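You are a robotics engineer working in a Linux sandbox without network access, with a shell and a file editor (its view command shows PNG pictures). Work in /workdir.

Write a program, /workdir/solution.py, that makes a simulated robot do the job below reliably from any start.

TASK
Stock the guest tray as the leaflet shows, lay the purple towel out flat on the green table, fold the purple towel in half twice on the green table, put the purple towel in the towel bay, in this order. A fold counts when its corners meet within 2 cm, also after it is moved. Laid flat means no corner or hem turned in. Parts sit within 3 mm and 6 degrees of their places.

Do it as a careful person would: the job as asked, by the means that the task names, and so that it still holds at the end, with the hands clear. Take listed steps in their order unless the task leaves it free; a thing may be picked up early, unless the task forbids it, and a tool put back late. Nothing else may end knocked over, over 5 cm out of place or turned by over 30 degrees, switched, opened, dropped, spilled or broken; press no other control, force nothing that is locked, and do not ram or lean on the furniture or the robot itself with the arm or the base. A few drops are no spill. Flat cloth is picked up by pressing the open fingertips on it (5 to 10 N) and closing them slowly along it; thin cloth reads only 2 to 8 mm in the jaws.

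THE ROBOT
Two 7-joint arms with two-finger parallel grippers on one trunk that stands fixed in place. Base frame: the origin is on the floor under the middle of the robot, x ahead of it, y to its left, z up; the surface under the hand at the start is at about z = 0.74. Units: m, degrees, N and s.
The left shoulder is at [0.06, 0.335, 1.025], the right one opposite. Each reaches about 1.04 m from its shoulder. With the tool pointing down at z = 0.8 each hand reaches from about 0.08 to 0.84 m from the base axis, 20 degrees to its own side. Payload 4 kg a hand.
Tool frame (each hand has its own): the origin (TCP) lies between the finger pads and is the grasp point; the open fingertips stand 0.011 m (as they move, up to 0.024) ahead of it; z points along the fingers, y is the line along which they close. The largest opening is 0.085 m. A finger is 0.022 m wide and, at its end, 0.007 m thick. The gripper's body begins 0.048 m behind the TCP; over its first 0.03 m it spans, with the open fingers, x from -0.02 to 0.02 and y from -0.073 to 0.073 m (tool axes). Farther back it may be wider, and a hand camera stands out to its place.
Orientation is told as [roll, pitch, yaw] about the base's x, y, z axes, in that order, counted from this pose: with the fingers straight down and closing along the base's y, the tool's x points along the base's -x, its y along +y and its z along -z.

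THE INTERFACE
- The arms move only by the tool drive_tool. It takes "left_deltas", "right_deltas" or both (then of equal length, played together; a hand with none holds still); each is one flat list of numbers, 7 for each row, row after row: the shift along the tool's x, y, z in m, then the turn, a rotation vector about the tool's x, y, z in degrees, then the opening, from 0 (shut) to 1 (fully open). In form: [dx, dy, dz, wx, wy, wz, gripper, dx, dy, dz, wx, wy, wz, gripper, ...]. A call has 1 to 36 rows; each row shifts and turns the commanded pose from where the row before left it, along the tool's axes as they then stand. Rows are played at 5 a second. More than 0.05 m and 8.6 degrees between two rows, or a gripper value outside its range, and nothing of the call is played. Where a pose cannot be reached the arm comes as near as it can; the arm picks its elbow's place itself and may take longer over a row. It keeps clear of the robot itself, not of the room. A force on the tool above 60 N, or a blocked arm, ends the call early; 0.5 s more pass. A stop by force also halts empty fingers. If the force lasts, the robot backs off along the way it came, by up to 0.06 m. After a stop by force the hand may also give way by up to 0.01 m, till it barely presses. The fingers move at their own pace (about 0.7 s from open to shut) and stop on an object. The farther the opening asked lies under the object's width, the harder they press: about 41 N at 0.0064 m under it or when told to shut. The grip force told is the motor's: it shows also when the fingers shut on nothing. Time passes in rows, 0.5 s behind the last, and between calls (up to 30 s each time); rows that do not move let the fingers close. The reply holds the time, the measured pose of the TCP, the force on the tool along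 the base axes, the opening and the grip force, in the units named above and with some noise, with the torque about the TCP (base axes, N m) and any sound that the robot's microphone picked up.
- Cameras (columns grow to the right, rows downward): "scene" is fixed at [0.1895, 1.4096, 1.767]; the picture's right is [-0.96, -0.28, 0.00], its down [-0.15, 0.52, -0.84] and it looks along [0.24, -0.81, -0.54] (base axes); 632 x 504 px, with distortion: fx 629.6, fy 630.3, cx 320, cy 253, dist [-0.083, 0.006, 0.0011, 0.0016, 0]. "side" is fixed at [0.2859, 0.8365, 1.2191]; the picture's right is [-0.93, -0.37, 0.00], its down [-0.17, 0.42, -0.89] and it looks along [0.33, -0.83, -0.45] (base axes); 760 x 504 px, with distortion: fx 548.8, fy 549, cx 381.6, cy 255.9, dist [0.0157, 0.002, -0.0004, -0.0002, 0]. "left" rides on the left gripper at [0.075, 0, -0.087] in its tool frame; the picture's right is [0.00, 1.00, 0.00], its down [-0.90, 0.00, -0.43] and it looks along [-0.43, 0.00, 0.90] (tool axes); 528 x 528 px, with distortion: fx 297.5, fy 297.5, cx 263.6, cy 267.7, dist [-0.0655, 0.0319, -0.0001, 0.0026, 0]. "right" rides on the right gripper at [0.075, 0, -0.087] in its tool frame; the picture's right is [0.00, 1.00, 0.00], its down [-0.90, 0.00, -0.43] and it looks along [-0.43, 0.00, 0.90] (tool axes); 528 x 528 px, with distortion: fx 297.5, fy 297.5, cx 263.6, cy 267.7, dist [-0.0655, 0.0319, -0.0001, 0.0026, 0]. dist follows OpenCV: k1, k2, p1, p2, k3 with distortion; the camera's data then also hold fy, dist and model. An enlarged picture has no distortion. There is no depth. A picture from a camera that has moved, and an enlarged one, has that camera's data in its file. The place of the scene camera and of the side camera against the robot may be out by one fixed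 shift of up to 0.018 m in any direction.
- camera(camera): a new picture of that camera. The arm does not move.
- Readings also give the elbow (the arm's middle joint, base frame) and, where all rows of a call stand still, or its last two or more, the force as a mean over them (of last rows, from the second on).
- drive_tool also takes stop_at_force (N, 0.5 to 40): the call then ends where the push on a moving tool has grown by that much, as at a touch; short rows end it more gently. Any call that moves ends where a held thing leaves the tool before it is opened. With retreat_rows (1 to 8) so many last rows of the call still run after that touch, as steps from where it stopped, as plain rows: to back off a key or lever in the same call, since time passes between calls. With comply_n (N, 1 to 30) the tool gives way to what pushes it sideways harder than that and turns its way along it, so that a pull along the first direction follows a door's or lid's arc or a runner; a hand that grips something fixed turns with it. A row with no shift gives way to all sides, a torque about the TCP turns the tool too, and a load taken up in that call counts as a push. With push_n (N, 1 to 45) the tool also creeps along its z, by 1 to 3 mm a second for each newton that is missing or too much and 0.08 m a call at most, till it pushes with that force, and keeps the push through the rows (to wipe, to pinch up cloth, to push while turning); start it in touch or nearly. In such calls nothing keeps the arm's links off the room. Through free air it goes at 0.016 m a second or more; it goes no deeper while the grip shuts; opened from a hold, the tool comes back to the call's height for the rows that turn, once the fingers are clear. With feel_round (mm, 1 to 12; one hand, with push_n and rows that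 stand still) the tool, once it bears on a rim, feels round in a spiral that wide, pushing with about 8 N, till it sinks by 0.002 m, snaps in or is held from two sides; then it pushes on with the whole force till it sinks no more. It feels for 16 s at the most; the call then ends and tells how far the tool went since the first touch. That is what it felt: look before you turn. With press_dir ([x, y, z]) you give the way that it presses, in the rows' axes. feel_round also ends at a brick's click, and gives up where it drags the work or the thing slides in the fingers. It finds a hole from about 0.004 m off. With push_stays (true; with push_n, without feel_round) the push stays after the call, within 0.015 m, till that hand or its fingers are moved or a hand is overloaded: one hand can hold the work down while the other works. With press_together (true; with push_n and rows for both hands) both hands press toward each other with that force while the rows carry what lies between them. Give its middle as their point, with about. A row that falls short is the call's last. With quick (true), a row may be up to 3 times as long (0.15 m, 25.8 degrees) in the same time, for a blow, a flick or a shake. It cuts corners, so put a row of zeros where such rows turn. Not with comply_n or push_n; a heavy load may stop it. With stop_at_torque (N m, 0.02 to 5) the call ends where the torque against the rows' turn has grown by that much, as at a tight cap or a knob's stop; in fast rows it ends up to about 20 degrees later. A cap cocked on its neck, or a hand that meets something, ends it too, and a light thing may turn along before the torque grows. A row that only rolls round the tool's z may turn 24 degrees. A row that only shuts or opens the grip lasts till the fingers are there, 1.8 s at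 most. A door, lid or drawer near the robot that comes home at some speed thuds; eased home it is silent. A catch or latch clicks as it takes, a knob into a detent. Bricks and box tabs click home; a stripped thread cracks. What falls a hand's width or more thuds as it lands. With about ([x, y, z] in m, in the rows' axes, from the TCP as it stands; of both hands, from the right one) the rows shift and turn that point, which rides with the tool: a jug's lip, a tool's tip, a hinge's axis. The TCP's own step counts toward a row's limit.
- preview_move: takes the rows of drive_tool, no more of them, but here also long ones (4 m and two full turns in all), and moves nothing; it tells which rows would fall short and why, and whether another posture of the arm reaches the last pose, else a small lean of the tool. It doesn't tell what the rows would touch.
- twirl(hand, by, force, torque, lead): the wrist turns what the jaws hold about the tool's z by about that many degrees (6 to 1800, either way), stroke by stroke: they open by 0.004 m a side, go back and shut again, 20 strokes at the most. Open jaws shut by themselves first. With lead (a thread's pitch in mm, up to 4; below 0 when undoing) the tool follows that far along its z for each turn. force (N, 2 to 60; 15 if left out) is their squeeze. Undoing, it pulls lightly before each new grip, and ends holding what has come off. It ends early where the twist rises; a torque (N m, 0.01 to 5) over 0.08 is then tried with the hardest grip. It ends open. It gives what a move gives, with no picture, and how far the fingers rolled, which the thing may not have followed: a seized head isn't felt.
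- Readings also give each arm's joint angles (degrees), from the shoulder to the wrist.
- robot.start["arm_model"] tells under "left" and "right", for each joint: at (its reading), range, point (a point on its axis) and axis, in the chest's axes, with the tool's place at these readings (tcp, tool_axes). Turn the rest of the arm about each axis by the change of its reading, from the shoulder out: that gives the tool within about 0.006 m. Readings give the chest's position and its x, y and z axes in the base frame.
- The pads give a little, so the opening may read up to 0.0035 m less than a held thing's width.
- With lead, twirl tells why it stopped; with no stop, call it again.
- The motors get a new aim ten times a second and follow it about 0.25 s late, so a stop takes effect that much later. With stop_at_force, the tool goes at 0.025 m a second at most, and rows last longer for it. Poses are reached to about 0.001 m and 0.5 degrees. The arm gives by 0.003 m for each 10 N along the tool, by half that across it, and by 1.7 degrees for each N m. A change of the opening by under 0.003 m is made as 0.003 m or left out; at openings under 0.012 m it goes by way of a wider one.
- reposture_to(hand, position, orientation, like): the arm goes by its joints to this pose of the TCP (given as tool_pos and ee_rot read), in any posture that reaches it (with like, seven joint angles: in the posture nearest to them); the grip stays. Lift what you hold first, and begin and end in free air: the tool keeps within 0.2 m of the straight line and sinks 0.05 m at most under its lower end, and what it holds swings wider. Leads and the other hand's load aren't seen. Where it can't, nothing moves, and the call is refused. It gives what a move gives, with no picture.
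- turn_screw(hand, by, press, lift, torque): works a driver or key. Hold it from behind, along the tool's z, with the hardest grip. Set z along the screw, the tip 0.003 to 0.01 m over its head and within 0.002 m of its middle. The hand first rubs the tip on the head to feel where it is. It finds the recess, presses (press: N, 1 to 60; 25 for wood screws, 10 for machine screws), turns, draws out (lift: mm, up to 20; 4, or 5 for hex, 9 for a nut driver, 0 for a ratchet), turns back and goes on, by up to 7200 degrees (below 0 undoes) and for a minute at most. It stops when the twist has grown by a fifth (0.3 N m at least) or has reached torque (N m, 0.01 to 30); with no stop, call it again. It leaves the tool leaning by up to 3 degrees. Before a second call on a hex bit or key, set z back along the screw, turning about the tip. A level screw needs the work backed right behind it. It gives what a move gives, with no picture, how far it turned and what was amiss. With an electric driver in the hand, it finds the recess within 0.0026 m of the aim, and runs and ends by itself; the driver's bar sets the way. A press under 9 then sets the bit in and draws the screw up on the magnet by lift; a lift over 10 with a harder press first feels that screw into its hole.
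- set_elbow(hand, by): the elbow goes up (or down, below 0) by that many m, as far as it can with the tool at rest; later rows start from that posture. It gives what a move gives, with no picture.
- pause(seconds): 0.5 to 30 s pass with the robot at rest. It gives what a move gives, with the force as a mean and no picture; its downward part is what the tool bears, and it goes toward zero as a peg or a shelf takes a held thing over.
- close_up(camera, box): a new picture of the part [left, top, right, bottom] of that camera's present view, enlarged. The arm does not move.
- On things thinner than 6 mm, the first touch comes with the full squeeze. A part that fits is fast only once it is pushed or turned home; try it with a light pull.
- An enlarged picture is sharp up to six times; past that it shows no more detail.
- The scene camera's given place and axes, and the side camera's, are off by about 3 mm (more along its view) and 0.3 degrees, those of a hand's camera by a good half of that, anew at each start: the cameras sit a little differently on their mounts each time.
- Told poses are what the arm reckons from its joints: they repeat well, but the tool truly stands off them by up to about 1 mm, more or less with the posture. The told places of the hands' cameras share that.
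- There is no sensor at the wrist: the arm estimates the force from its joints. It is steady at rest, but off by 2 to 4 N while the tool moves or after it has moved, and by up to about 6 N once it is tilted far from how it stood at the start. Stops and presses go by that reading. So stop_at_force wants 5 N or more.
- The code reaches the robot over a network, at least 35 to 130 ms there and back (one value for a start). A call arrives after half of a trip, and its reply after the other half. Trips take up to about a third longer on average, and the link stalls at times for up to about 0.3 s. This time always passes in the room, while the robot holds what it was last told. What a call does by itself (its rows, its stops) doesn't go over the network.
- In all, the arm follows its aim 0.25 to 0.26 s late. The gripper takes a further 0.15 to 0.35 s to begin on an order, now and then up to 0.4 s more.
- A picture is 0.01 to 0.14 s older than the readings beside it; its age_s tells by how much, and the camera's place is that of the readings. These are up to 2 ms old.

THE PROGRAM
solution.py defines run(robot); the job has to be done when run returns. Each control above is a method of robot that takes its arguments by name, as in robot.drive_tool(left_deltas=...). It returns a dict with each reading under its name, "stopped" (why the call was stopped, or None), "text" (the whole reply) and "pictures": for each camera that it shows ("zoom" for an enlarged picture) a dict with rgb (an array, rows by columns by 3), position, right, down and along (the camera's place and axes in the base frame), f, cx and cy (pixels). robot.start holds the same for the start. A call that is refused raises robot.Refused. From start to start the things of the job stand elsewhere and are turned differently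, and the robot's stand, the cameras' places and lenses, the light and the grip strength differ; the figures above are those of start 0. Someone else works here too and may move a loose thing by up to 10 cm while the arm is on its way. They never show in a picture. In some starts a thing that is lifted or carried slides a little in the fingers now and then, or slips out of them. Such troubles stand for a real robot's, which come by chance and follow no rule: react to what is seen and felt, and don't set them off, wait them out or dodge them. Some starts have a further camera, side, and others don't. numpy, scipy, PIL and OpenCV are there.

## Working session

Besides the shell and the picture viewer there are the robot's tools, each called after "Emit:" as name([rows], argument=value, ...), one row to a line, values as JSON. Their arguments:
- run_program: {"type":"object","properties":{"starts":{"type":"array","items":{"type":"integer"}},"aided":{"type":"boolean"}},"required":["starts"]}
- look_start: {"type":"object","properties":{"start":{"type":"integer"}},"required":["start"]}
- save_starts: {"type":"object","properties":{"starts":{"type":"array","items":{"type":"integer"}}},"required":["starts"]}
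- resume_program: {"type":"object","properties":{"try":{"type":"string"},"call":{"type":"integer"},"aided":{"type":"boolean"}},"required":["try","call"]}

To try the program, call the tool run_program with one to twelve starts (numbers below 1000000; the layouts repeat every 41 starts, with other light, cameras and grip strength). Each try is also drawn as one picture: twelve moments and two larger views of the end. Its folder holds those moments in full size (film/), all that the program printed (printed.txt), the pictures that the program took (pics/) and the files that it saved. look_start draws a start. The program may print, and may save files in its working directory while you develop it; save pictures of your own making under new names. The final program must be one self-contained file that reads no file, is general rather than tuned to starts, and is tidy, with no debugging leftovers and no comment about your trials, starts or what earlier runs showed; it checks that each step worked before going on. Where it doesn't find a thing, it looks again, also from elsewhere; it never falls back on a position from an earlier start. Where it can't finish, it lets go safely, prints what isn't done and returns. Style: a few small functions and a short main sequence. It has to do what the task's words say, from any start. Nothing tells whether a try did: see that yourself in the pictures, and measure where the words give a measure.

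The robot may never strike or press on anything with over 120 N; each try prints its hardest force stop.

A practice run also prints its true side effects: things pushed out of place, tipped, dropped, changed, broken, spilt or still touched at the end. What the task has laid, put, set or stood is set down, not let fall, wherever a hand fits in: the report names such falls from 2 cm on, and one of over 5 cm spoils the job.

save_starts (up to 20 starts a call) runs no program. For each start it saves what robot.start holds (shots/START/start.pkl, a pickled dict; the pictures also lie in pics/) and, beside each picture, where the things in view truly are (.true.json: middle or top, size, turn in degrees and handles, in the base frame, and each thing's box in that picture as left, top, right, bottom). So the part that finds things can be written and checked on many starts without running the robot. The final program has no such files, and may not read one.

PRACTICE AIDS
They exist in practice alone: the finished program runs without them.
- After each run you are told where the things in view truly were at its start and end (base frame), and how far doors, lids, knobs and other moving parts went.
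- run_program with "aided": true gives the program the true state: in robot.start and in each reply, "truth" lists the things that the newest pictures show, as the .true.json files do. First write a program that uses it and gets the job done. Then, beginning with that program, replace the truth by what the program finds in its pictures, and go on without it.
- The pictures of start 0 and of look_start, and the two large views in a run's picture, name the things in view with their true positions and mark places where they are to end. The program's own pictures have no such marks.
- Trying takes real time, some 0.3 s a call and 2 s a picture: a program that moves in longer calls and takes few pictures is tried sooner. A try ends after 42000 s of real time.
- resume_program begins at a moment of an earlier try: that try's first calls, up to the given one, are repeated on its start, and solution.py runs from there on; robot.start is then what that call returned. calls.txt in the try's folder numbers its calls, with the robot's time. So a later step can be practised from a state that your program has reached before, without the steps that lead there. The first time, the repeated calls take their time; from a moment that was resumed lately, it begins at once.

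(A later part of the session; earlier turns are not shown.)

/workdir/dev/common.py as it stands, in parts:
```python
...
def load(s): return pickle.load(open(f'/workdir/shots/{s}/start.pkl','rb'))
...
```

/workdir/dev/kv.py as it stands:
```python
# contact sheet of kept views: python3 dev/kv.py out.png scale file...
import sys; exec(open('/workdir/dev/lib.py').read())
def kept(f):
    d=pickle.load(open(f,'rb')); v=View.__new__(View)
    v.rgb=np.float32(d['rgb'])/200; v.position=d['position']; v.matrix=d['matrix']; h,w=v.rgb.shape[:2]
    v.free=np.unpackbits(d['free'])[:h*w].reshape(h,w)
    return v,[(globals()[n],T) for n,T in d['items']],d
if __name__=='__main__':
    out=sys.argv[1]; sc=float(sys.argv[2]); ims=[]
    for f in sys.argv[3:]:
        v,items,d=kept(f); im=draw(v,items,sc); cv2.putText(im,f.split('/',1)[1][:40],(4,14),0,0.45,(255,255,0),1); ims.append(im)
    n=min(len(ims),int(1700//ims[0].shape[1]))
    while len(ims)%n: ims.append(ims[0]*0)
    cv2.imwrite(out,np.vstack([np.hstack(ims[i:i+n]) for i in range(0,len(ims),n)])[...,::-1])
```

Emit:
run_program(starts=[18,19,21,22,23,25,29], aided=true)

```text
start 18: the program ran to its end; ended at 951 s after 489 calls; force stops 0; side effects: none; picture: runs/042_start18/film.png
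truly, at the start (base frame, m): guest tray middle [0.662, -0.374, 0.753], turned -19.0 degrees; green rinsing cup middle [0.62, 0.43, 0.784], turned -95.0 degrees; green cup lid middle [0.53, 0.438, 0.761], turned -95.0 degrees; shampoo bottle middle [0.689, 0.308, 0.79], turned -95.0 degrees; body wash bottle middle [0.464, 0.324, 0.79], turned 55.0 degrees; white soap dish middle [0.449, 0.475, 0.756], turned 178.0 degrees; yellow soap bar middle [0.541, 0.336, 0.759], turned -95.0 degrees; toothbrush box middle [0.706, 0.442, 0.827], turned -95.0 degrees; toothbrush box middle [0.701, 0.382, 0.827], turned -95.0 degrees; purple towel middle [0.591, 0.07, 0.754], its own corners [[0.755, 0.137, 0.743], [0.543, 0.272, 0.744], [0.439, -0.001, 0.743], [0.605, -0.121, 0.758]], 63% lying open; green table top [0.77, 0.05, 0.74], turned -90.0 degrees; towel bay top [0.64, -0.44, 0.745], turned -19.0 degrees; grey parts board middle [0.58, 0.378, 0.753], turned -95.0 degrees
truly, at the end (base frame, m): guest tray middle [0.662, -0.374, 0.753], turned -19.0 degrees; green rinsing cup middle [0.648, -0.226, 0.791], turned -99.0 degrees; green cup lid middle [0.647, -0.227, 0.836], turned -98.0 degrees; shampoo bottle middle [0.697, -0.316, 0.788], turned -19.0 degrees; body wash bottle middle [0.756, -0.336, 0.788], turned -19.0 degrees; white soap dish middle [0.628, -0.293, 0.769], turned 161.0 degrees; yellow soap bar middle [0.629, -0.293, 0.776], turned 161.0 degrees; toothbrush box middle [0.719, -0.244, 0.825], turned -19.0 degrees; toothbrush box middle [0.776, -0.263, 0.825], turned 161.0 degrees; purple towel middle [0.638, -0.446, 0.758], its own corners [[0.539, -0.501, 0.755], [0.541, -0.494, 0.768], [0.543, -0.488, 0.748], [0.548, -0.502, 0.751]], 26%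 lying open; green table top [0.77, 0.05, 0.74], turned -90.0 degrees; towel bay top [0.64, -0.44, 0.745], turned -19.0 degrees; grey parts board middle [0.58, 0.378, 0.753], turned -95.0 degrees
truly, parts that move: brown carton left bottom flap turns from 90 (shut) to 0 (open) degrees: 0 at the start, 0 to 0 on the way, 0 at the end; brown carton front bottom flap turns from 90 (shut) to 0 (open) degrees: 0 at the start, 0 to 0 on the way, 0 at the end; brown carton right bottom flap turns from 90 (shut) to 0 (open) degrees: -0 at the start, -0 to -0 on the way, -0 at the end; brown carton back bottom flap turns from 90 (shut) to 0 (open) degrees: 0 at the start, 0 to 0 on the way, 0 at the end
Trouble: injected slip
Trouble: injected slip
Trouble: injected slip
Trouble: injected slip
Trouble: injected slip
Trouble: injected slip
Trouble: injected slip

start 19: the program ran to its end; ended at 852 s after 455 calls; force stops 0; side effects: none; picture: runs/042_start19/film.png
truly, at the start (base frame, m): guest tray middle [0.534, -0.403, 0.753], turned -90.0 degrees; green rinsing cup middle [0.569, 0.312, 0.784], turned -100.0 degrees; green cup lid middle [0.48, 0.328, 0.761], turned -100.0 degrees; shampoo bottle middle [0.39, 0.343, 0.79], turned 48.0 degrees; body wash bottle middle [0.559, 0.197, 0.79], turned -100.0 degrees; white soap dish middle [0.357, 0.247, 0.754], turned -65.0 degrees; yellow soap bar middle [0.483, 0.226, 0.759], turned -100.0 degrees; toothbrush box middle [0.656, 0.318, 0.827], turned -100.0 degrees; toothbrush box middle [0.646, 0.259, 0.827], turned -100.0 degrees; purple towel middle [0.532, -0.053, 0.754], its own corners [[0.672, 0.054, 0.743], [0.433, 0.129, 0.744], [0.404, -0.162, 0.743], [0.595, -0.235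, 0.758]], 63% lying open; green table top [0.72, -0.05, 0.74], turned -90.0 degrees; towel bay top [0.464, -0.403, 0.745], turned -90.0 degrees; grey parts board middle [0.525, 0.264, 0.753], turned -100.0 degrees; leaflet middle [0.865, -0.122, 0.873], turned -84.0 degrees
truly, at the end (base frame, m): guest tray middle [0.534, -0.403, 0.753], turned -90.0 degrees; green rinsing cup middle [0.669, -0.341, 0.791], turned -159.0 degrees; green cup lid middle [0.668, -0.342, 0.836], turned -144.0 degrees; shampoo bottle middle [0.601, -0.417, 0.788], turned -88.0 degrees; body wash bottle middle [0.6, -0.48, 0.788], turned -92.0 degrees; white soap dish middle [0.601, -0.346, 0.769], turned -90.0 degrees; yellow soap bar middle [0.601, -0.346, 0.776], turned -90.0 degrees; toothbrush box middle [0.677, -0.475, 0.825], turned -90.0 degrees; toothbrush box middle [0.676, -0.416, 0.825], turned -90.0 degrees; purple towel middle [0.464, -0.403, 0.758], its own corners [[0.386, -0.477, 0.759], [0.384, -0.468, 0.769], [0.389, -0.473, 0.748], [0.388, -0.481, 0.754]], 27% lying open; green table top [0.72, -0.05, 0.74], turned -90.0 degrees; towel bay top [0.464, -0.403, 0.745], turned -90.0 degrees; grey parts board middle [0.525, 0.264, 0.753], turned -100.0 degrees
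truly, parts that move: brown carton front bottom flap turns from 90 (shut) to 0 (open) degrees: 0 at the start, 0 to 0 on the way, 0 at the end; brown carton back bottom flap turns from 90 (shut) to 0 (open) degrees: 0 at the start, 0 to 0 on the way, 0 at the end
Trouble: stopped in row 6 (right hand): the held thing left the tool; the commanded pose is now the measured one
Trouble: injected slip
Trouble: injected slip
Trouble: the shampoo lies the other way round
Trouble: the shampoo lies the other way round
Trouble: injected slip

start 21: the program ran to its end; ended at 970 s after 502 calls; force stops 0; side effects: none; picture: runs/042_start21/film.png
truly, at the start (base frame, m): guest tray middle [0.656, -0.427, 0.753], turned -40.0 degrees; green rinsing cup middle [0.609, 0.399, 0.784], turned -94.0 degrees; green cup lid middle [0.519, 0.405, 0.761], turned -94.0 degrees; shampoo bottle middle [0.441, 0.27, 0.79], turned 14.0 degrees; body wash bottle middle [0.454, 0.411, 0.79], turned 168.0 degrees; white soap dish middle [0.404, 0.348, 0.754], turned 180.0 degrees; yellow soap bar middle [0.533, 0.304, 0.759], turned -94.0 degrees; toothbrush box middle [0.695, 0.414, 0.827], turned -94.0 degrees; toothbrush box middle [0.692, 0.354, 0.827], turned -94.0 degrees; purple towel middle [0.626, 0.025, 0.754], its own corners [[0.754, 0.147, 0.743], [0.508, 0.196, 0.744], [0.51, -0.095, 0.743], [0.707, -0.148, 0.758]], 63% lying open; green table top [0.77, 0.0, 0.74], turned -90.0 degrees; towel bay top [0.611, -0.48, 0.745], turned -40.0 degrees; grey parts board middle [0.571, 0.346, 0.753], turned -94.0 degrees
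truly, at the end (base frame, m): guest tray middle [0.656, -0.426, 0.753], turned -40.0 degrees; green rinsing cup middle [0.695, -0.284, 0.791], turned -176.0 degrees; green cup lid middle [0.696, -0.284, 0.836], turned -102.0 degrees; shampoo bottle middle [0.71, -0.386, 0.788], turned -40.0 degrees; body wash bottle middle [0.756, -0.424, 0.788], turned -39.0 degrees; white soap dish middle [0.654, -0.339, 0.769], turned 140.0 degrees; yellow soap bar middle [0.653, -0.339, 0.776], turned -41.0 degrees; toothbrush box middle [0.757, -0.325, 0.825], turned 140.0 degrees; toothbrush box middle [0.803, -0.365, 0.825], turned 140.0 degrees; purple towel middle [0.607, -0.48, 0.759], its own corners [[0.498, -0.471, 0.758], [0.501, -0.465, 0.77], [0.502, -0.478, 0.748], [0.502, -0.477, 0.754]], 27% lying open; green table top [0.77, 0.0, 0.74], turned -90.0 degrees; towel bay top [0.611, -0.48, 0.745], turned -40.0 degrees; grey parts board middle [0.571, 0.346, 0.753], turned -94.0 degrees
truly, parts that move: brown carton front bottom flap turns from 90 (shut) to 0 (open) degrees: 0 at the start, 0 to 0 on the way, 0 at the end
Trouble: injected slip
Trouble: injected slip
Trouble: injected slip
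Trouble: neither hand can get at the toothbrush box
Trouble: injected slip
Trouble: injected slip
Trouble: injected slip

start 22: the program ran to its end; ended at 563 s after 247 calls; force stops 0; side effects: none; picture: runs/042_start22/film.png
truly, at the start (base frame, m): guest tray middle [0.551, -0.539, 0.753], turned -63.0 degrees; green rinsing cup middle [0.513, 0.298, 0.784], turned -95.0 degrees; green cup lid middle [0.424, 0.306, 0.761], turned -95.0 degrees; shampoo bottle middle [0.359, 0.235, 0.79], turned 139.0 degrees; body wash bottle middle [0.513, 0.183, 0.79], turned -95.0 degrees; white soap dish middle [0.337, 0.149, 0.755], turned -58.0 degrees; yellow soap bar middle [0.435, 0.205, 0.759], turned -95.0 degrees; toothbrush box middle [0.6, 0.31, 0.827], turned -95.0 degrees; toothbrush box middle [0.594, 0.251, 0.827], turned -95.0 degrees; purple towel middle [0.511, -0.099, 0.754], its own corners [[0.647, 0.015, 0.743], [0.403, 0.078, 0.744], [0.388, -0.213, 0.743], [0.583, -0.277, 0.758]], 63% lying open; green table top [0.67, -0.1, 0.74], turned -90.0 degrees; towel bay top [0.489, -0.571, 0.745], turned -63.0 degrees; grey parts board middle [0.474, 0.247, 0.753], turned -95.0 degrees
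truly, at the end (base frame, m): guest tray middle [0.551, -0.539, 0.753], turned -63.0 degrees; green rinsing cup middle [0.643, -0.422, 0.791], turned -120.0 degrees; green cup lid middle [0.367, 0.176, 0.762], turned 1.0 degrees; shampoo bottle middle [0.359, 0.235, 0.79], turned 139.0 degrees; body wash bottle middle [0.513, 0.183, 0.79], turned -95.0 degrees; white soap dish middle [0.335, 0.147, 0.754], turned -59.0 degrees; yellow soap bar middle [0.435, 0.205, 0.759], turned -96.0 degrees; toothbrush box middle [0.6, 0.31, 0.827], turned -95.0 degrees; toothbrush box middle [0.594, 0.251, 0.827], turned -95.0 degrees; purple towel middle [0.511, -0.099, 0.754], its own corners [[0.647, 0.015, 0.743], [0.403, 0.078, 0.744], [0.388, -0.213, 0.743], [0.583, -0.277, 0.758]], 63% lying open; green table top [0.67, -0.1, 0.74], turned -90.0 degrees; towel bay top [0.489, -0.571, 0.745], turned -63.0 degrees; grey parts board middle [0.474, 0.247, 0.753], turned -95.0 degrees
truly, parts that move: brown carton left bottom flap turns from 90 (shut) to 0 (open) degrees: 0 at the start, 0 to 0 on the way, 0 at the end; brown carton front bottom flap turns from 90 (shut) to 0 (open) degrees: 0 at the start, 0 to 0 on the way, 0 at the end; brown carton back wall turns from 90 (shut) to 0 (open) degrees: 178 at the start, 178 to 178 on the way, 178 at the end; brown carton back bottom flap turns from 90 (shut) to 0 (open) degrees: 0 at the start, 0 to 0 on the way, 0 at the end; brown carton right bottom flap turns from 90 (shut) to 0 (open) degrees: -0 at the start, -0 to -0 on the way, -0 at the end
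Trouble: injected slip
Trouble: the lid is no longer where it was
Trouble: the lid is no longer where it was
Trouble: the lid is no longer where it was
Trouble: neither hand can get at the lid
Trouble: the lid is no longer where it was
Trouble: the lid lies the other way round
Trouble: the lid is no longer where it was
Trouble: the lid is no longer where it was
Trouble: the lid is no longer where it was
Trouble: the lid is no longer where it was
Trouble: the lid is no longer where it was
Stopped (too many attempts). Not done: seat the lid; seat the toothbrush box; seat the toothbrush box; seat the soap dish; seat the soap; seat the shampoo; seat the body wash; lay the towel flat and fold it; fold the towel again; put the towel in the bay

start 23: the program ran to its end; ended at 1065 s after 497 calls; force stops 0; side effects: none; picture: runs/042_start23/film.png
truly, at the start (base frame, m): guest tray middle [0.605, -0.348, 0.753], turned -34.0 degrees; green rinsing cup middle [0.607, 0.427, 0.784], turned -101.0 degrees; green cup lid middle [0.519, 0.444, 0.761], turned -101.0 degrees; shampoo bottle middle [0.664, 0.299, 0.79], turned -101.0 degrees; body wash bottle middle [0.595, 0.312, 0.79], turned -101.0 degrees; white soap dish middle [0.436, 0.336, 0.756], turned -126.0 degrees; yellow soap bar middle [0.416, 0.45, 0.758], turned 105.0 degrees; toothbrush box middle [0.694, 0.43, 0.827], turned -101.0 degrees; toothbrush box middle [0.683, 0.371, 0.827], turned -101.0 degrees; purple towel middle [0.578, 0.074, 0.754], its own corners [[0.721, 0.178, 0.743], [0.483, 0.259, 0.744], [0.447, -0.03, 0.743], [0.636, -0.108, 0.758]], 63% lying open; green table top [0.77, 0.05, 0.74], turned -90.0 degrees; towel bay top [0.566, -0.406, 0.745],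 turned -34.0 degrees; grey parts board middle [0.562, 0.379, 0.753], turned -101.0 degrees
truly, at the end (base frame, m): guest tray middle [0.605, -0.348, 0.753], turned -34.0 degrees; green rinsing cup middle [0.629, -0.201, 0.791], turned -145.0 degrees; green cup lid middle [0.629, -0.202, 0.836], turned -118.0 degrees; shampoo bottle middle [0.653, -0.301, 0.788], turned -33.0 degrees; body wash bottle middle [0.703, -0.335, 0.788], turned -33.0 degrees; white soap dish middle [0.593, -0.261, 0.769], turned 146.0 degrees; yellow soap bar middle [0.594, -0.261, 0.776], turned 146.0 degrees; toothbrush box middle [0.695, -0.236, 0.825], turned -34.0 degrees; toothbrush box middle [0.743, -0.269, 0.825], turned 146.0 degrees; purple towel middle [0.567, -0.403, 0.758], its own corners [[0.457, -0.422, 0.757], [0.465, -0.421, 0.769], [0.466, -0.425, 0.748], [0.462, -0.43, 0.754]], 27% lying open; green table top [0.77, 0.05, 0.74], turned -90.0 degrees; towel bay top [0.565, -0.406, 0.745], turned -34.0 degrees; grey parts board middle [0.562, 0.379, 0.753], turned -101.0 degrees
Trouble: injected slip
Trouble: the cup is not to be seen
Trouble: neither hand can get at the cup
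Trouble: the cup is no longer where it was
Trouble: the cup is no longer where it was
Trouble: the cup is not to be seen
Trouble: injected slip
Trouble: injected slip

start 25: the program ran to its end; ended at 993 s after 523 calls; force stops 0; side effects: guest dish was dropped, not set down; guest lid was dropped, not set down; guest wash was dropped, not set down; picture: runs/042_start25/film.png
truly, at the start (base frame, m): guest tray middle [0.48, -0.554, 0.753], turned -26.0 degrees; green rinsing cup middle [0.492, 0.217, 0.784], turned -94.0 degrees; green cup lid middle [0.402, 0.224, 0.761], turned -94.0 degrees; shampoo bottle middle [0.563, 0.096, 0.79], turned -94.0 degrees; body wash bottle middle [0.494, 0.102, 0.79], turned -94.0 degrees; white soap dish middle [0.322, 0.13, 0.756], turned -51.0 degrees; yellow soap bar middle [0.324, 0.252, 0.759], turned -52.0 degrees; toothbrush box middle [0.578, 0.231, 0.827], turned -94.0 degrees; toothbrush box middle [0.574, 0.171, 0.827], turned -94.0 degrees; purple towel middle [0.532, -0.125, 0.754], its own corners [[0.665, -0.008, 0.743], [0.42, 0.05, 0.744], [0.412, -0.242, 0.743], [0.607, -0.302, 0.758]], 62% lying open; green table top [0.67, -0.15, 0.74], turned -90.0 degrees; towel bay top [0.45, -0.617, 0.745], turned -26.0 degrees; grey parts board middle [0.453, 0.165, 0.753], turned -94.0 degrees
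truly, at the end (base frame, m): guest tray middle [0.48, -0.554, 0.753], turned -26.0 degrees; green rinsing cup middle [0.484, -0.406, 0.791], turned -110.0 degrees; green cup lid middle [0.483, -0.406, 0.836], turned -96.0 degrees; shampoo bottle middle [0.522, -0.501, 0.788], turned -26.0 degrees; body wash bottle middle [0.576, -0.528, 0.788], turned -26.0 degrees; white soap dish middle [0.457, -0.469, 0.769], turned -26.0 degrees; yellow soap bar middle [0.455, -0.471, 0.776], turned 154.0 degrees; toothbrush box middle [0.553, -0.431, 0.825], turned -26.0 degrees; toothbrush box middle [0.607, -0.457, 0.825], turned -26.0 degrees; purple towel middle [0.454, -0.613, 0.762], its own corners [[0.353, -0.644, 0.754], [0.358, -0.644, 0.764], [0.362, -0.635, 0.748], [0.36, -0.642, 0.751]], 24% lying open; green table top [0.67, -0.15, 0.74], turned -90.0 degrees; towel bay top [0.45, -0.617, 0.745], turned -26.0 degrees; grey parts board middle [0.453, 0.165, 0.753], turned -94.0 degrees
Trouble: stopped in row 11 (right hand): the held thing left the tool; the commanded pose is now the measured one
Trouble: injected slip
Trouble: injected slip
Trouble: injected slip
Trouble: injected slip
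Trouble: injected slip
Trouble: injected slip
Trouble: injected slip

start 29: the program ran to its end; ended at 469 s after 226 calls; force stops 0; side effects: none; picture: runs/042_start29/film.png
truly, at the start (base frame, m): guest tray middle [0.461, -0.354, 0.753], turned 20.0 degrees; green rinsing cup middle [0.482, 0.431, 0.784], turned -80.0 degrees; green cup lid middle [0.394, 0.416, 0.761], turned -80.0 degrees; shampoo bottle middle [0.58, 0.331, 0.79], turned -80.0 degrees; body wash bottle middle [0.511, 0.32, 0.79], turned -80.0 degrees; white soap dish middle [0.308, 0.445, 0.756], turned -72.0 degrees; yellow soap bar middle [0.43, 0.321, 0.759], turned -80.0 degrees; toothbrush box middle [0.563, 0.465, 0.827], turned -80.0 degrees; toothbrush box middle [0.573, 0.406, 0.827], turned -80.0 degrees; purple towel middle [0.486, 0.05, 0.754], its own corners [[0.629, 0.153, 0.743], [0.392, 0.235, 0.744], [0.355, -0.055, 0.743], [0.544, -0.133, 0.758]], 63% lying open; green table top [0.67, 0.05, 0.74], turned -90.0 degrees; towel bay top [0.485, -0.42, 0.745], turned 20.0 degrees; grey parts board middle [0.457, 0.371, 0.753], turned -80.0 degrees; leaflet middle [0.807, -0.01, 0.873], turned -106.0 degrees
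truly, at the end (base frame, m): guest tray middle [0.461, -0.354, 0.753], turned 20.0 degrees; green rinsing cup middle [0.356, -0.249, 0.791], turned -85.0 degrees; green cup lid middle [0.336, 0.382, 0.762], turned -132.0 degrees; shampoo bottle middle [0.58, 0.331, 0.79], turned -80.0 degrees; body wash bottle middle [0.511, 0.32, 0.79], turned -80.0 degrees; white soap dish middle [0.308, 0.445, 0.756], turned -72.0 degrees; yellow soap bar middle [0.431, 0.321, 0.759], turned -80.0 degrees; toothbrush box middle [0.563, 0.465, 0.827], turned -80.0 degrees; toothbrush box middle [0.573, 0.406, 0.827], turned -80.0 degrees; purple towel middle [0.486, 0.05, 0.754], its own corners [[0.629, 0.153, 0.743], [0.392, 0.235, 0.744], [0.355, -0.055, 0.743], [0.544, -0.133, 0.758]], 63% lying open; green table top [0.67, 0.05, 0.74], turned -90.0 degrees; towel bay top [0.485, -0.42, 0.745], turned 20.0 degrees; grey parts board middle [0.457, 0.371, 0.753], turned -80.0 degrees
Trouble: stopped in row 6 (left hand): the held thing left the tool; the commanded pose is now the measured one
Trouble: stopped in row 11 (left hand): the held thing left the tool; the commanded pose is now the measured one
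Trouble: neither hand can get at the lid
Trouble: the lid is no longer where it was
Trouble: neither hand can get at the lid
Trouble: neither hand can get at the lid
Trouble: neither hand can get at the lid
Trouble: neither hand can get at the lid
Trouble: neither hand can get at the lid
Trouble: neither hand can get at the lid
Trouble: the lid is no longer where it was
Trouble: neither hand can get at the lid
Stopped (too many attempts). Not done: seat the lid; seat the toothbrush box; seat the toothbrush box; seat the soap dish; seat the soap; seat the shampoo; seat the body wash; lay the towel flat and fold it; fold the towel again; put the towel in the bay
```

```bash
cd /workdir; for s in 22 29; do echo "== $s"; grep  "lid\|Trouble" runs/042_start$s/log.txt | grep -v "in hand" | cut -c1-190 | head -50; done; grep INJECT runs/042_start25/log.txt runs/042_start18/log.txt| cut -c1-150
```

```text
== 22
[14 16 86] update lid 0.84 [424.7 306.2 747.8] yaw -3.9 tilt 1.2
[22 48 235]    exp TRUE err [ 1.3 -0.2  0.2] yaw -101.0 tilt 0 z 0.799 fit [ 1.6 -0.1  0.2] y slid [ 1.4 -0.3  0.6] y
[33 74 358]    exp TRUE err [ 0.2 -0.3  0.1] yaw -120.0 tilt 1 z 0.818 fit [-0.3 -0.4  0.1] y slid [-0.2 -0.4  0.1] y
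[35 76 367]    exp TRUE err [-0.6  0.1 -0.2] yaw -120.0 tilt 0 z 0.812 fit [-0.5 -0.  -0.2] y slid [-0.6 -0.  -0.2] y
[44 84 417] update lid 1.06 [425.2 306.5 748.6] yaw -2.9 tilt 4.6
[44 84 418] relay lid left 0.15 [ 356. -112.  740.] yaw 0.0 tilt 0.0 grip [ 0.   0.  39.1] yaw -135.0 tilt 180.0
[47 94 454] close lid [[0.83, 0.83], [0.62, 0.65]] [424.3 306.8 748.2] yaw -2.3 tilt 0.9
[50 100 475] grip lid 0.015 0.0155 17.8 [ 0.5 -0.7  0. ] r[ 0.1 -0.5 -0.1] [9.7, 32.7, 8.2, 121.9, -9.6, 25.7, 143.5]
[51 104 491] INJECT slip lid row 10 [408.6 209.4 851.5] yaw -2.2 tilt 0.5
[51 104 491] Trouble: Trouble('injected slip')
[65 119 562] update lid 0.48 [307.1 130.7 774.7] yaw 143.7 tilt 93.1
[66 119 619] relay lid left 4.8 [356. -96. 740.] yaw -135.0 tilt 0.0 grip [-20.4   0.   30. ] yaw -0.0 tilt 120.0
[69 143 651] close lid [[0.27, 0.27], [0.22, 0.25]] [309.3 135.9 777. ] yaw -166.7 tilt 99.8
[69 143 651] Trouble: Trouble('the lid is no longer where it was')
[83 163 749] update lid 0.47 [310.3 123.3 774.9] yaw 148.0 tilt 93.8
[84 163 802] relay lid left 5.01 [ 356. -108.  740.] yaw -135.0 tilt 0.0 grip [-20.4   0.   30. ] yaw -0.0 tilt 120.0
[87 191 823] close lid [[0.26, 0.26], [0.23, 0.26]] [311.3 132.7 776.4] yaw 160.6 tilt 96.4
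[87 191 823] Trouble: Trouble('the lid is no longer where it was')
[101 211 904] update lid 0.45 [264.6 304.  794.2] yaw 78.4 tilt 91.8
[102 211 963] relay lid left 5.89 [ 343.9 -119.   769. ] yaw 30.0 tilt 90.0 grip [-22.8   0.    5.5] yaw 0.0 tilt 75.0
[105 237 987] close lid [[0.31, 0.31], [0.24, 0.27]] [279.2 306.9 793.7] yaw 144.1 tilt 84.3
[105 237 987] Trouble: Trouble('the lid is no longer where it was')
[119 256 1077] update lid 0.51 [1108.2 -115.5  745.5] yaw 1.9 tilt 7.6
[120 256 1127] Trouble: Trouble('neither hand can get at the lid')
[132 286 1190] update lid 0.5 [ 422.1 -650.4  790.8] yaw -175.4 tilt 73.0
[133 286 1244] relay lid right 1.85 [360. -76. 740.] yaw -150.0 tilt 0.0 grip [-6.1  0.  40.2] yaw 180.0 tilt 165.0
[137 312 1265] close lid [[0.27, 0.27], [0.28, 0.31]] [ 410.3 -676.1  800.4] yaw 57.4 tilt 111.4
[137 312 1265] Trouble: Trouble('the lid is no longer where it was')
[151 330 1339] update lid 0.47 [311.  124.9 774.1] yaw -151.8 tilt 91.0
[152 330 1378] relay lid left 5.34 [ 356. -112.  740.] yaw 180.0 tilt 0.0 grip [-16.1  -4.3  35.7] yaw -165.0 tilt 135.0
[155 349 1391] close lid [[0.3, 0.3], [0.5, 0.53]] [348.  144.7 776.9] yaw -132.9 tilt 104.9
[155 349 1391] Trouble: Trouble('the lid lies the other way round')
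[169 366 1458] update lid 0.47 [345.2 144.3 780.9] yaw 17.5 tilt 120.7
[170 366 1504] relay lid right 5.77 [367.  -71.9 769. ] yaw -120.0 tilt 90.0 grip [-23.6   0.   14. ] yaw 180.0 tilt 90.0
[173 387 1532] close lid [[0.5, 0.5], [0.39, 0.42]] [334.8 147.1 786.2] yaw 24.3 tilt 133.3
[173 387 1532] Trouble: Trouble('the lid is no longer where it was')
[187 405 1616] update lid 0.5 [309.4 129.2 774.6] yaw 144.7 tilt 93.3
[188 405 1672] relay lid left 5.33 [ 356. -108.  740.] yaw -135.0 tilt 0.0 grip [-20.4   0.   30. ] yaw -0.0 tilt 120.0
[190 427 1704] close lid [[0.27, 0.27], [0.23, 0.26]] [309.9 135.6 777.1] yaw -112.6 tilt 99.5
[190 427 1704] Trouble: Trouble('the lid is no longer where it was')
[204 446 1805] update lid 0.5 [308.7 130.2 774.1] yaw -65.5 tilt 90.9
[205 446 1865] relay lid left 4.77 [360. -80. 740.] yaw -135.0 tilt 0.0 grip [-20.4   0.   30. ] yaw -0.0 tilt 120.0
[208 470 1893] close lid [[0.25, 0.25], [0.23, 0.26]] [306.4 135.7 776.9] yaw -170.1 tilt 99.0
[208 470 1893] Trouble: Trouble('the lid is no longer where it was')
[222 491 1995] update lid 0.48 [308.8 127.8 774.3] yaw -147.0 tilt 92.0
[223 491 2067] relay lid left 4.86 [ 356. -108.  740.] yaw -135.0 tilt 0.0 grip [-20.4   0.   30. ] yaw -0.0 tilt 120.0
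[226 516 2107] close lid [[0.27, 0.27], [0.24, 0.27]] [309.1 136.4 776.8] yaw 142.8 tilt 95.5
[226 516 2107] Trouble: Trouble('the lid is no longer where it was')
[240 536 2213] update lid 0.45 [333.3 136.3 765.4] yaw 4.2 tilt 18.7
[241 536 2268] relay lid left 0.38 [ 356. -116.  740.] yaw 0.0 tilt 0.0 grip [ 0.   0.  39.1] yaw -45.0 tilt 180.0
== 29
[14 16 77] update lid 0.83 [393.  415.5 749.7] yaw -8.2 tilt 1.3
[23 48 216]    exp TRUE err [ 0.  -0.5  0.2] yaw -78.0 tilt 0 z 0.8 fit [-0.1 -0.7  0.2] y slid [ 0.1 -0.6 -0.5] y
[34 70 316]    exp TRUE err [-0.3 -0.1  0.3] yaw -84.0 tilt 1 z 0.822 fit [-0.1 -0.4  0.3] y slid [-0.3 -0.3 -0.2] y
[36 72 326]    exp TRUE err [ 0.3 -0.2  0.6] yaw -84.0 tilt 1 z 0.811 fit [ 0.4 -0.3  0.6] y slid [ 0.3 -0.2  0.2] y
[42 78 369]    exp TRUE err [ 0.6 -1.  -0.1] yaw -85.0 tilt 1 z 0.812 fit [ 0.6 -0.9 -0.1] y slid [ 0.5 -0.7 -0.6] y
[51 86 409] update lid 1.03 [393.  416.4 749.2] yaw -4.9 tilt 6.3
[51 86 409] relay lid left 0.12 [ 400. -128.  740.] yaw 0.0 tilt 0.0 grip [ 0.   0.  39.1] yaw -90.0 tilt 180.0
[54 95 440] close lid [[0.82, 0.82], [0.61, 0.64]] [394.1 415.9 748.6] yaw -5.2 tilt 2.0
[57 101 459] grip lid 0.015 0.0156 16.5 [-0.2 -0.2  0.5] r[ 0.4 -0.2 -0.1] [-7.0, 31.5, 10.4, 125.7, -13.5, 23.5, 123.2]
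[58 103 464] Trouble: Trouble('stopped in row 6 (left hand): the held thing left the tool; the commanded pose is now the measured one')
[72 119 520] update lid 0.81 [394.8 416.5 748.1] yaw 7.7 tilt 1.2
[73 119 530] update lid 1.04 [394.7 417.6 747.6] yaw 10.9 tilt 11.0
[73 119 530] relay lid left 0.15 [ 396. -124.  740.] yaw 15.0 tilt 0.0 grip [ 0.   0.  39.1] yaw -105.0 tilt 180.0
[76 127 544] close lid [[0.79, 0.79], [0.65, 0.68]] [395.8 416.3 748.3] yaw 9.9 tilt 2.0
[79 132 562] grip lid 0.015 0.0156 16.3 [0.2 0.3 0.3] r[ 0.3 -0.  -0.3] [-12.2, 31.4, 3.6, 125.1, -5.1, 23.3, 113.6]
[80 135 572] Trouble: Trouble('stopped in row 11 (left hand): the held thing left the tool; the commanded pose is now the measured one')
[81 136 575] TRUTH moved green cup lid [0.336, 0.382, 0.762] -132.0 142
[94 151 639] update lid 0.52 [1036.8  185.6  773.3] yaw 10.3 tilt 87.4
[95 151 691] Trouble: Trouble('neither hand can get at the lid')
[107 182 760] update lid 0.41 [306.8 434.5 765.6] yaw -2.3 tilt 20.9
[108 182 806] update lid 0.47 [338.8 450.2 773.2] yaw 128.3 tilt 87.3
[108 182 808] relay lid left 5.27 [ 418. -128.  769.] yaw 180.0 tilt 90.0 grip [-23.6   0.   14. ] yaw 180.0 tilt 90.0
[111 215 845] close lid [[0.46, 0.46], [0.44, 0.47]] [328.6 440.2 777.4] yaw -1.7 tilt 103.2
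[113 218 858] close lid [[0.46, 0.46], [0.42, 0.45]] [311.  452.3 776.7] yaw -168.1 tilt 86.3
[113 218 858] Trouble: Trouble('the lid is no longer where it was')
[127 238 942] update lid 0.69 [ 357.7 -260.8  747.8] yaw 0.2 tilt 8.0
[128 238 993] Trouble: Trouble('neither hand can get at the lid')
[140 269 1059] update lid 0.69 [ 358.2 -255.3  749.3] yaw -4.2 tilt 9.4
[141 269 1097] Trouble: Trouble('neither hand can get at the lid')
[153 297 1156] update lid 0.49 [981.2 201.2 773.8] yaw -119.2 tilt 89.9
[154 297 1194] Trouble: Trouble('neither hand can get at the lid')
[166 327 1253] update lid 0.5 [995.7 146.6 772.6] yaw 175.6 tilt 83.6
[167 327 1289] Trouble: Trouble('neither hand can get at the lid')
[179 356 1347] update lid 0.57 [ 352.8 -246.1  744.8] yaw -3.0 tilt 12.3
[180 356 1381] Trouble: Trouble('neither hand can get at the lid')
[192 383 1453] update lid 0.7 [ 357.4 -254.8  750.3] yaw -3.3 tilt 4.4
[193 383 1494] Trouble: Trouble('neither hand can get at the lid')
[205 409 1568] update lid 0.57 [334.2 377.5 779.1] yaw -40.1 tilt 109.3
[206 409 1621] update lid 0.92 [338.1 377.3 781. ] yaw -28.4 tilt 117.4
[206 409 1623] relay lid left 5.16 [ 387.9 -117.   769. ] yaw -30.0 tilt 90.0 grip [-22.   -5.9  22.5] yaw -165.0 tilt 105.0
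[209 431 1646] close lid [[0.22, 0.22], [0.43, 0.46]] [311.6 414.9 771.7] yaw 156.3 tilt 73.3
[209 431 1646] Trouble: Trouble('the lid is no longer where it was')
[223 449 1733] update lid 0.54 [1042.1  117.5  773.7] yaw 80.2 tilt 86.8
[224 449 1792] Trouble: Trouble('neither hand can get at the lid')
runs/042_start25/log.txt:[95 184 742] INJECT slip lid row 14 [ 428.4 -225.5  853.9] yaw -5.6 tilt 0.5
runs/042_start25/log.txt:[176 343 1368] INJECT slip toothbrush box row 7 [574.4 144.8 861. ] yaw 87.8 tilt 0.6
runs/042_start25/log.txt:[237 479 1970] INJECT slip soap dish row 11 [ 398.8 -232.7  869.6] yaw 162.2 tilt 0.3
runs/042_start25/log.txt:[271 545 2274] INJECT slip soap dish row 14 [ 413.5 -255.4  868.5] yaw 160.4 tilt 0.1
runs/042_start25/log.txt:[326 645 2605] INJECT slip soap row 6 [333.9 179.2 807.5] yaw 125.6 tilt 0.2
runs/042_start25/log.txt:[350 681 2735] INJECT slip soap row 8 [346.1 102.9 807. ] yaw 124.1 tilt 0.2
runs/042_start25/log.txt:[420 799 3122] INJECT slip body wash row 7 [493.9 102.4 913. ] yaw -94.2 tilt 0.1
runs/042_start18/log.txt:[32 70 336] INJECT slip cup row 10 [ 627.1 -209.9  793.7] yaw -2.9 tilt 0.2
runs/042_start18/log.txt:[115 234 999] INJECT slip toothbrush box row 10 [ 571.8 -160.7  868.9] yaw 164.4 tilt 0.2
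runs/042_start18/log.txt:[153 306 1271] INJECT slip toothbrush box row 9 [674.3 314.5 851. ] yaw 86.0 tilt 0.4
runs/042_start18/log.txt:[234 466 1983] INJECT slip soap row 8 [534.2 240.4 806.2] yaw 98.6 tilt 0.2
runs/042_start18/log.txt:[255 498 2137] INJECT slip soap row 7 [524.8 168.5 807.6] yaw 95.2 tilt 0.4
runs/042_start18/log.txt:[307 587 2491] INJECT slip shampoo row 8 [651.9 218.8 807.5] yaw -2.6 tilt 0.4
runs/042_start18/log.txt:[377 723 2932] INJECT slip body wash row 11 [ 575.8 -178.4  869.2] yaw 37.7 tilt 0.4
```

```bash
cd /workdir && cat dev/t28.py; cat dev/t33.py; ls runs/042_start22/v*lid* runs/042_start29/v*lid* runs/042_start2[29]/s*.pkl
```

```text
import sys; sys.path.insert(0,'dev')
from lib import *
from kv import kept
ims=[]
for f in sys.argv[1:]:
    v,d=kept(f)[:2] if isinstance(kept(f),tuple) else (kept(f),None)
    d=pickle.load(open(f,'rb'))
    im=draw(v,[(globals()[n],F) for n,F in d['items']],scale=1)
    cv2.putText(im,f.split('start')[1][:22],(4,16),0,0.5,(255,255,0),1)
    ims.append(im)
while len(ims)%3: ims.append(ims[0]*0)
cv2.imwrite('view/a.png',np.vstack([np.hstack(ims[i:i+3]) for i in range(0,len(ims),3)])[...,::-1])
# offline re-survey of all tours in some runs
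import sys; sys.path.insert(0,'dev')
from lib import *
import os
for f in sys.argv[1:]:
    d=os.path.dirname(f); n=int(os.path.basename(f)[1:4]); sc=loadscene(f); old={p:p.frame for p in sc.parts}
    D=pickle.load(open(f,'rb')); T=[t for _,ts in D['all'] for t in ts or [] if 'centre' in t]
    pics=sorted(p for p in glob.glob(d+'/pics/*.json') if 'true' not in p and ('left' in p or 'right' in p))
    calls=[l for l in open(d+'/calls.txt')]
    cams=[i for i,l in enumerate(calls) if 'camera' in l]
    k=sum(1 for i in cams if int(calls[i].split()[0].rstrip(':.'))<=n)
    names=[os.path.basename(p)[:-5] for p in pics if not os.path.basename(p).startswith('000')][k-6:k]
    views=[run_view(d,sc,x) for x in names]
    todo=[p for p in sc.parts if not p.seated]
    for p in todo: p.lost=True; p.frame=None
    out=[]; t0=time.time()
    for p in todo:
        t=time.time(); s,F=best_of(sc.sightings(p,views)); p.lost=s<LIKELY; p.frame=F
        m=place(F,p.shape.middle); ts=[t for t in T if 'size' in t and abs(t['size'][0]-p.shape.size[0])<0.0016 and abs(t['size'][2]-p.shape.size[2])<0.002]
        tt=min(ts,key=lambda t:distance(m,t['centre'])); e=distance(m,tt['centre'])*1000
        out.append('%s %.2f %.0fmm t%.0f/%.0f %.0fs%s'%(p.name[:5],s,e,tilt_of(F),tt['tilt'],time.time()-t,' !!!' if e>9 or abs(tilt_of(F)-tt['tilt'])>25 else ''))
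    print(f[5:],' | '.join(out),flush=True)
runs/042_start22/s014.pkl
runs/042_start22/s065.pkl
runs/042_start22/s083.pkl
runs/042_start22/s101.pkl
runs/042_start22/s119.pkl
runs/042_start22/s132.pkl
runs/042_start22/s151.pkl
runs/042_start22/s169.pkl
runs/042_start22/s187.pkl
runs/042_start22/s204.pkl
runs/042_start22/s222.pkl
runs/042_start22/s240.pkl
runs/042_start22/v047_lid_close.pkl
runs/042_start22/v069_lid_close.pkl
runs/042_start22/v087_lid_close.pkl
runs/042_start22/v105_lid_close.pkl
runs/042_start22/v137_lid_close.pkl
runs/042_start22/v155_lid_close.pkl
runs/042_start22/v173_lid_close.pkl
runs/042_start22/v190_lid_close.pkl
runs/042_start22/v208_lid_close.pkl
runs/042_start22/v226_lid_close.pkl
runs/042_start22/v244_lid_close.pkl
runs/042_start29/s014.pkl
runs/042_start29/s072.pkl
runs/042_start29/s094.pkl
runs/042_start29/s107.pkl
runs/042_start29/s127.pkl
runs/042_start29/s140.pkl
runs/042_start29/s153.pkl
runs/042_start29/s166.pkl
runs/042_start29/s179.pkl
runs/042_start29/s192.pkl
runs/042_start29/s205.pkl
runs/042_start29/s223.pkl
runs/042_start29/v054_lid_close.pkl
runs/042_start29/v076_lid_close.pkl
runs/042_start29/v111_lid_close.pkl
runs/042_start29/v113_lid_close.pkl
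runs/042_start29/v209_lid_close.pkl
```

```bash
cd /workdir && python3 dev/t28.py runs/042_start22/v{069,155,173}_lid_close.pkl runs/042_start29/v{111,113,209}_lid_close.pkl; python3 - <<'E'
import pickle
for f in ('runs/042_start22/s065.pkl','runs/042_start22/s240.pkl','runs/042_start29/s094.pkl'):
    D=pickle.load(open(f,'rb')); print({(t['name'],tuple(t['centre']),t['tilt'],t['yaw']) for _,ts in D['all'] for t in ts or [] if 'lid' in t['name']})
E
for s in 19 21 23; do echo "== $s"; grep -A9 "INJECT\|Trouble" runs/042_start$s/log.txt | grep "INJECT\|Trouble\|TRUTH\|relay\|close" | cut -c1-170 | awk '!s[$0]++' | head -40; done
```

```text
{('green cup lid', (0.367, 0.176, 0.762), 142, 1.0)}
{('green cup lid', (0.367, 0.176, 0.762), 142, 1.0)}
{('green cup lid', (0.336, 0.382, 0.762), 142, -132.0)}
== 19
[63 127 562] Trouble: Trouble('stopped in row 6 (right hand): the held thing left the tool; the commanded pose is now the measured one')
[134 258 1078] INJECT slip toothbrush box row 5 [655.9 317.4 867.2] yaw 80.2 tilt 0.0
[134 258 1078] Trouble: Trouble('injected slip')
[147 272 1144] relay toothbrush box left 0.13 [384.  16. 740.] yaw 90.0 tilt 0.0 grip [  0.    0.  149.4] yaw 180.0 tilt 180.0
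[154 288 1199] INJECT slip toothbrush box row 14 [528.2 174.9 867.2] yaw 85.3 tilt 0.1
[154 288 1199] Trouble: Trouble('injected slip')
[167 302 1310] relay toothbrush box left 2.73 [380.  16. 740.] yaw -60.0 tilt 0.0 grip [  0.   15.4 132. ] yaw -90.0 tilt 135.0
[170 327 1328] close toothbrush box [[0.89, 0.89]] [500.6 178.3 757. ] yaw -52.0 tilt 92.1
[260 500 2173] Trouble: Trouble('the shampoo lies the other way round')
[275 516 2265] relay shampoo left 7.67 [346.8 -17.5 755. ] yaw -60.0 tilt 90.0 grip [  8.5 -14.7  26.3] yaw 120.0 tilt 60.0
[277 523 2281] close shampoo [[0.51, 0.51], [0.56, 0.59]] [390.7 342.7 762.1] yaw -177.2 tilt 7.6
[277 523 2281] Trouble: Trouble('the shampoo lies the other way round')
[292 540 2353] relay shampoo left 0.38 [384.  12. 740.] yaw -90.0 tilt 0.0 grip [ 0.   0.  72.4] yaw 90.0 tilt 180.0
[295 546 2368] close shampoo [[0.84, 0.84], [0.6, 0.63]] [391.2 343.2 746.5] yaw 169.3 tilt 0.2
[314 587 2498] INJECT slip shampoo row 12 [ 469.5 -158.8  809.6] yaw -163.1 tilt 0.5
[314 587 2498] Trouble: Trouble('injected slip')
[329 603 2561] relay shampoo right 2.26 [384.   8. 740.] yaw -45.0 tilt 0.0 grip [-10.7   0.   71.1] yaw 180.0 tilt 150.0
[332 610 2573] close shampoo [[0.92, 0.92], [0.67, 0.7]] [ 468.8 -122.5  758.3] yaw -22.8 tilt 85.6
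== 21
[21 42 199] INJECT slip cup row 12 [572.1 207.8 806.4] yaw 0.9 tilt 0.3
[21 42 199] Trouble: Trouble('injected slip')
[43 86 405] INJECT slip cup row 8 [551.9 101.6 806.6] yaw 0.7 tilt 6.6
[43 86 405] Trouble: Trouble('injected slip')
[139 274 1154] INJECT slip toothbrush box row 14 [ 639.4 -246.1  869.6] yaw 137.0 tilt 0.1
[139 274 1154] Trouble: Trouble('injected slip')
[140 282 1176] TRUTH moved toothbrush box [0.646, -0.297, 0.775] 37.0 90
[153 294 1274] Trouble: Trouble('neither hand can get at the toothbrush box')
[166 324 1399] relay toothbrush box right 7.43 [464.  -82.7 749. ] yaw 30.0 tilt 90.0 grip [ 0.  18.4 42.9] yaw -90.0 tilt 60.0
[184 381 1538] INJECT slip toothbrush box row 14 [448.9 -25.3 852. ] yaw 40.9 tilt 56.3
[184 381 1538] Trouble: Trouble('injected slip')
[199 396 1658] relay toothbrush box right 4.64 [472.  20. 740.] yaw -150.0 tilt 0.0 grip [  0.   15.4 132. ] yaw -90.0 tilt 135.0
[369 735 3014] INJECT slip body wash row 13 [463.1 190.2 807. ] yaw -27.2 tilt 0.1
[369 735 3014] Trouble: Trouble('injected slip')
[370 736 3017] TRUTH moved body wash bottle [0.45, 0.277, 0.762] -8.0 90
[384 750 3056] relay body wash left 3.19 [ 504. -152.  740.] yaw -90.0 tilt 0.0 grip [-10.7   0.   71.1] yaw 180.0 tilt 150.0
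[388 758 3068] close body wash [[0.91, 0.91], [0.64, 0.67]] [442.9 234.9 761.8] yaw 168.3 tilt 89.4
[406 801 3164] INJECT slip body wash row 13 [ 619.3 -277.9  854. ] yaw -77.9 tilt 2.7
[406 801 3164] Trouble: Trouble('injected slip')
[421 816 3202] relay body wash right 4.22 [ 504. -152.  740.] yaw -60.0 tilt 0.0 grip [-16.4  -4.4  59.7] yaw -165.0 tilt 120.0
[424 822 3212] close body wash [[0.93, 0.93], [0.67, 0.7]] [ 569.6 -250.   754.3] yaw -68.4 tilt 71.6
== 23
[34 84 370] INJECT slip cup row 11 [ 627.1 -200.5  792.7] yaw -4.4 tilt 0.7
[34 84 370] Trouble: Trouble('injected slip')
[49 106 526] Trouble: Trouble('the cup is not to be seen')
[62 143 628] Trouble: Trouble('neither hand can get at the cup')
[78 201 788] Trouble: Trouble('the cup is no longer where it was')
[96 251 953] Trouble: Trouble('the cup is no longer where it was')
[111 271 1103] Trouble: Trouble('the cup is not to be seen')
[174 410 1554] INJECT slip lid row 13 [514.8 226.7 807.7] yaw -3.6 tilt 0.2
[174 410 1554] Trouble: Trouble('injected slip')
[355 774 3035] INJECT slip shampoo row 13 [585.8  96.7 806.7] yaw -11.6 tilt 0.4
[355 774 3035] Trouble: Trouble('injected slip')
[370 790 3078] relay shampoo left 4.21 [ 508. -104.  740.] yaw -120.0 tilt 0.0 grip [-14.    3.8  66.4] yaw 165.0 tilt 135.0
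[373 801 3094] close shampoo [[0.89, 0.89], [0.59, 0.62]] [528.8 117.2 766.9] yaw -30.6 tilt 100.2
```

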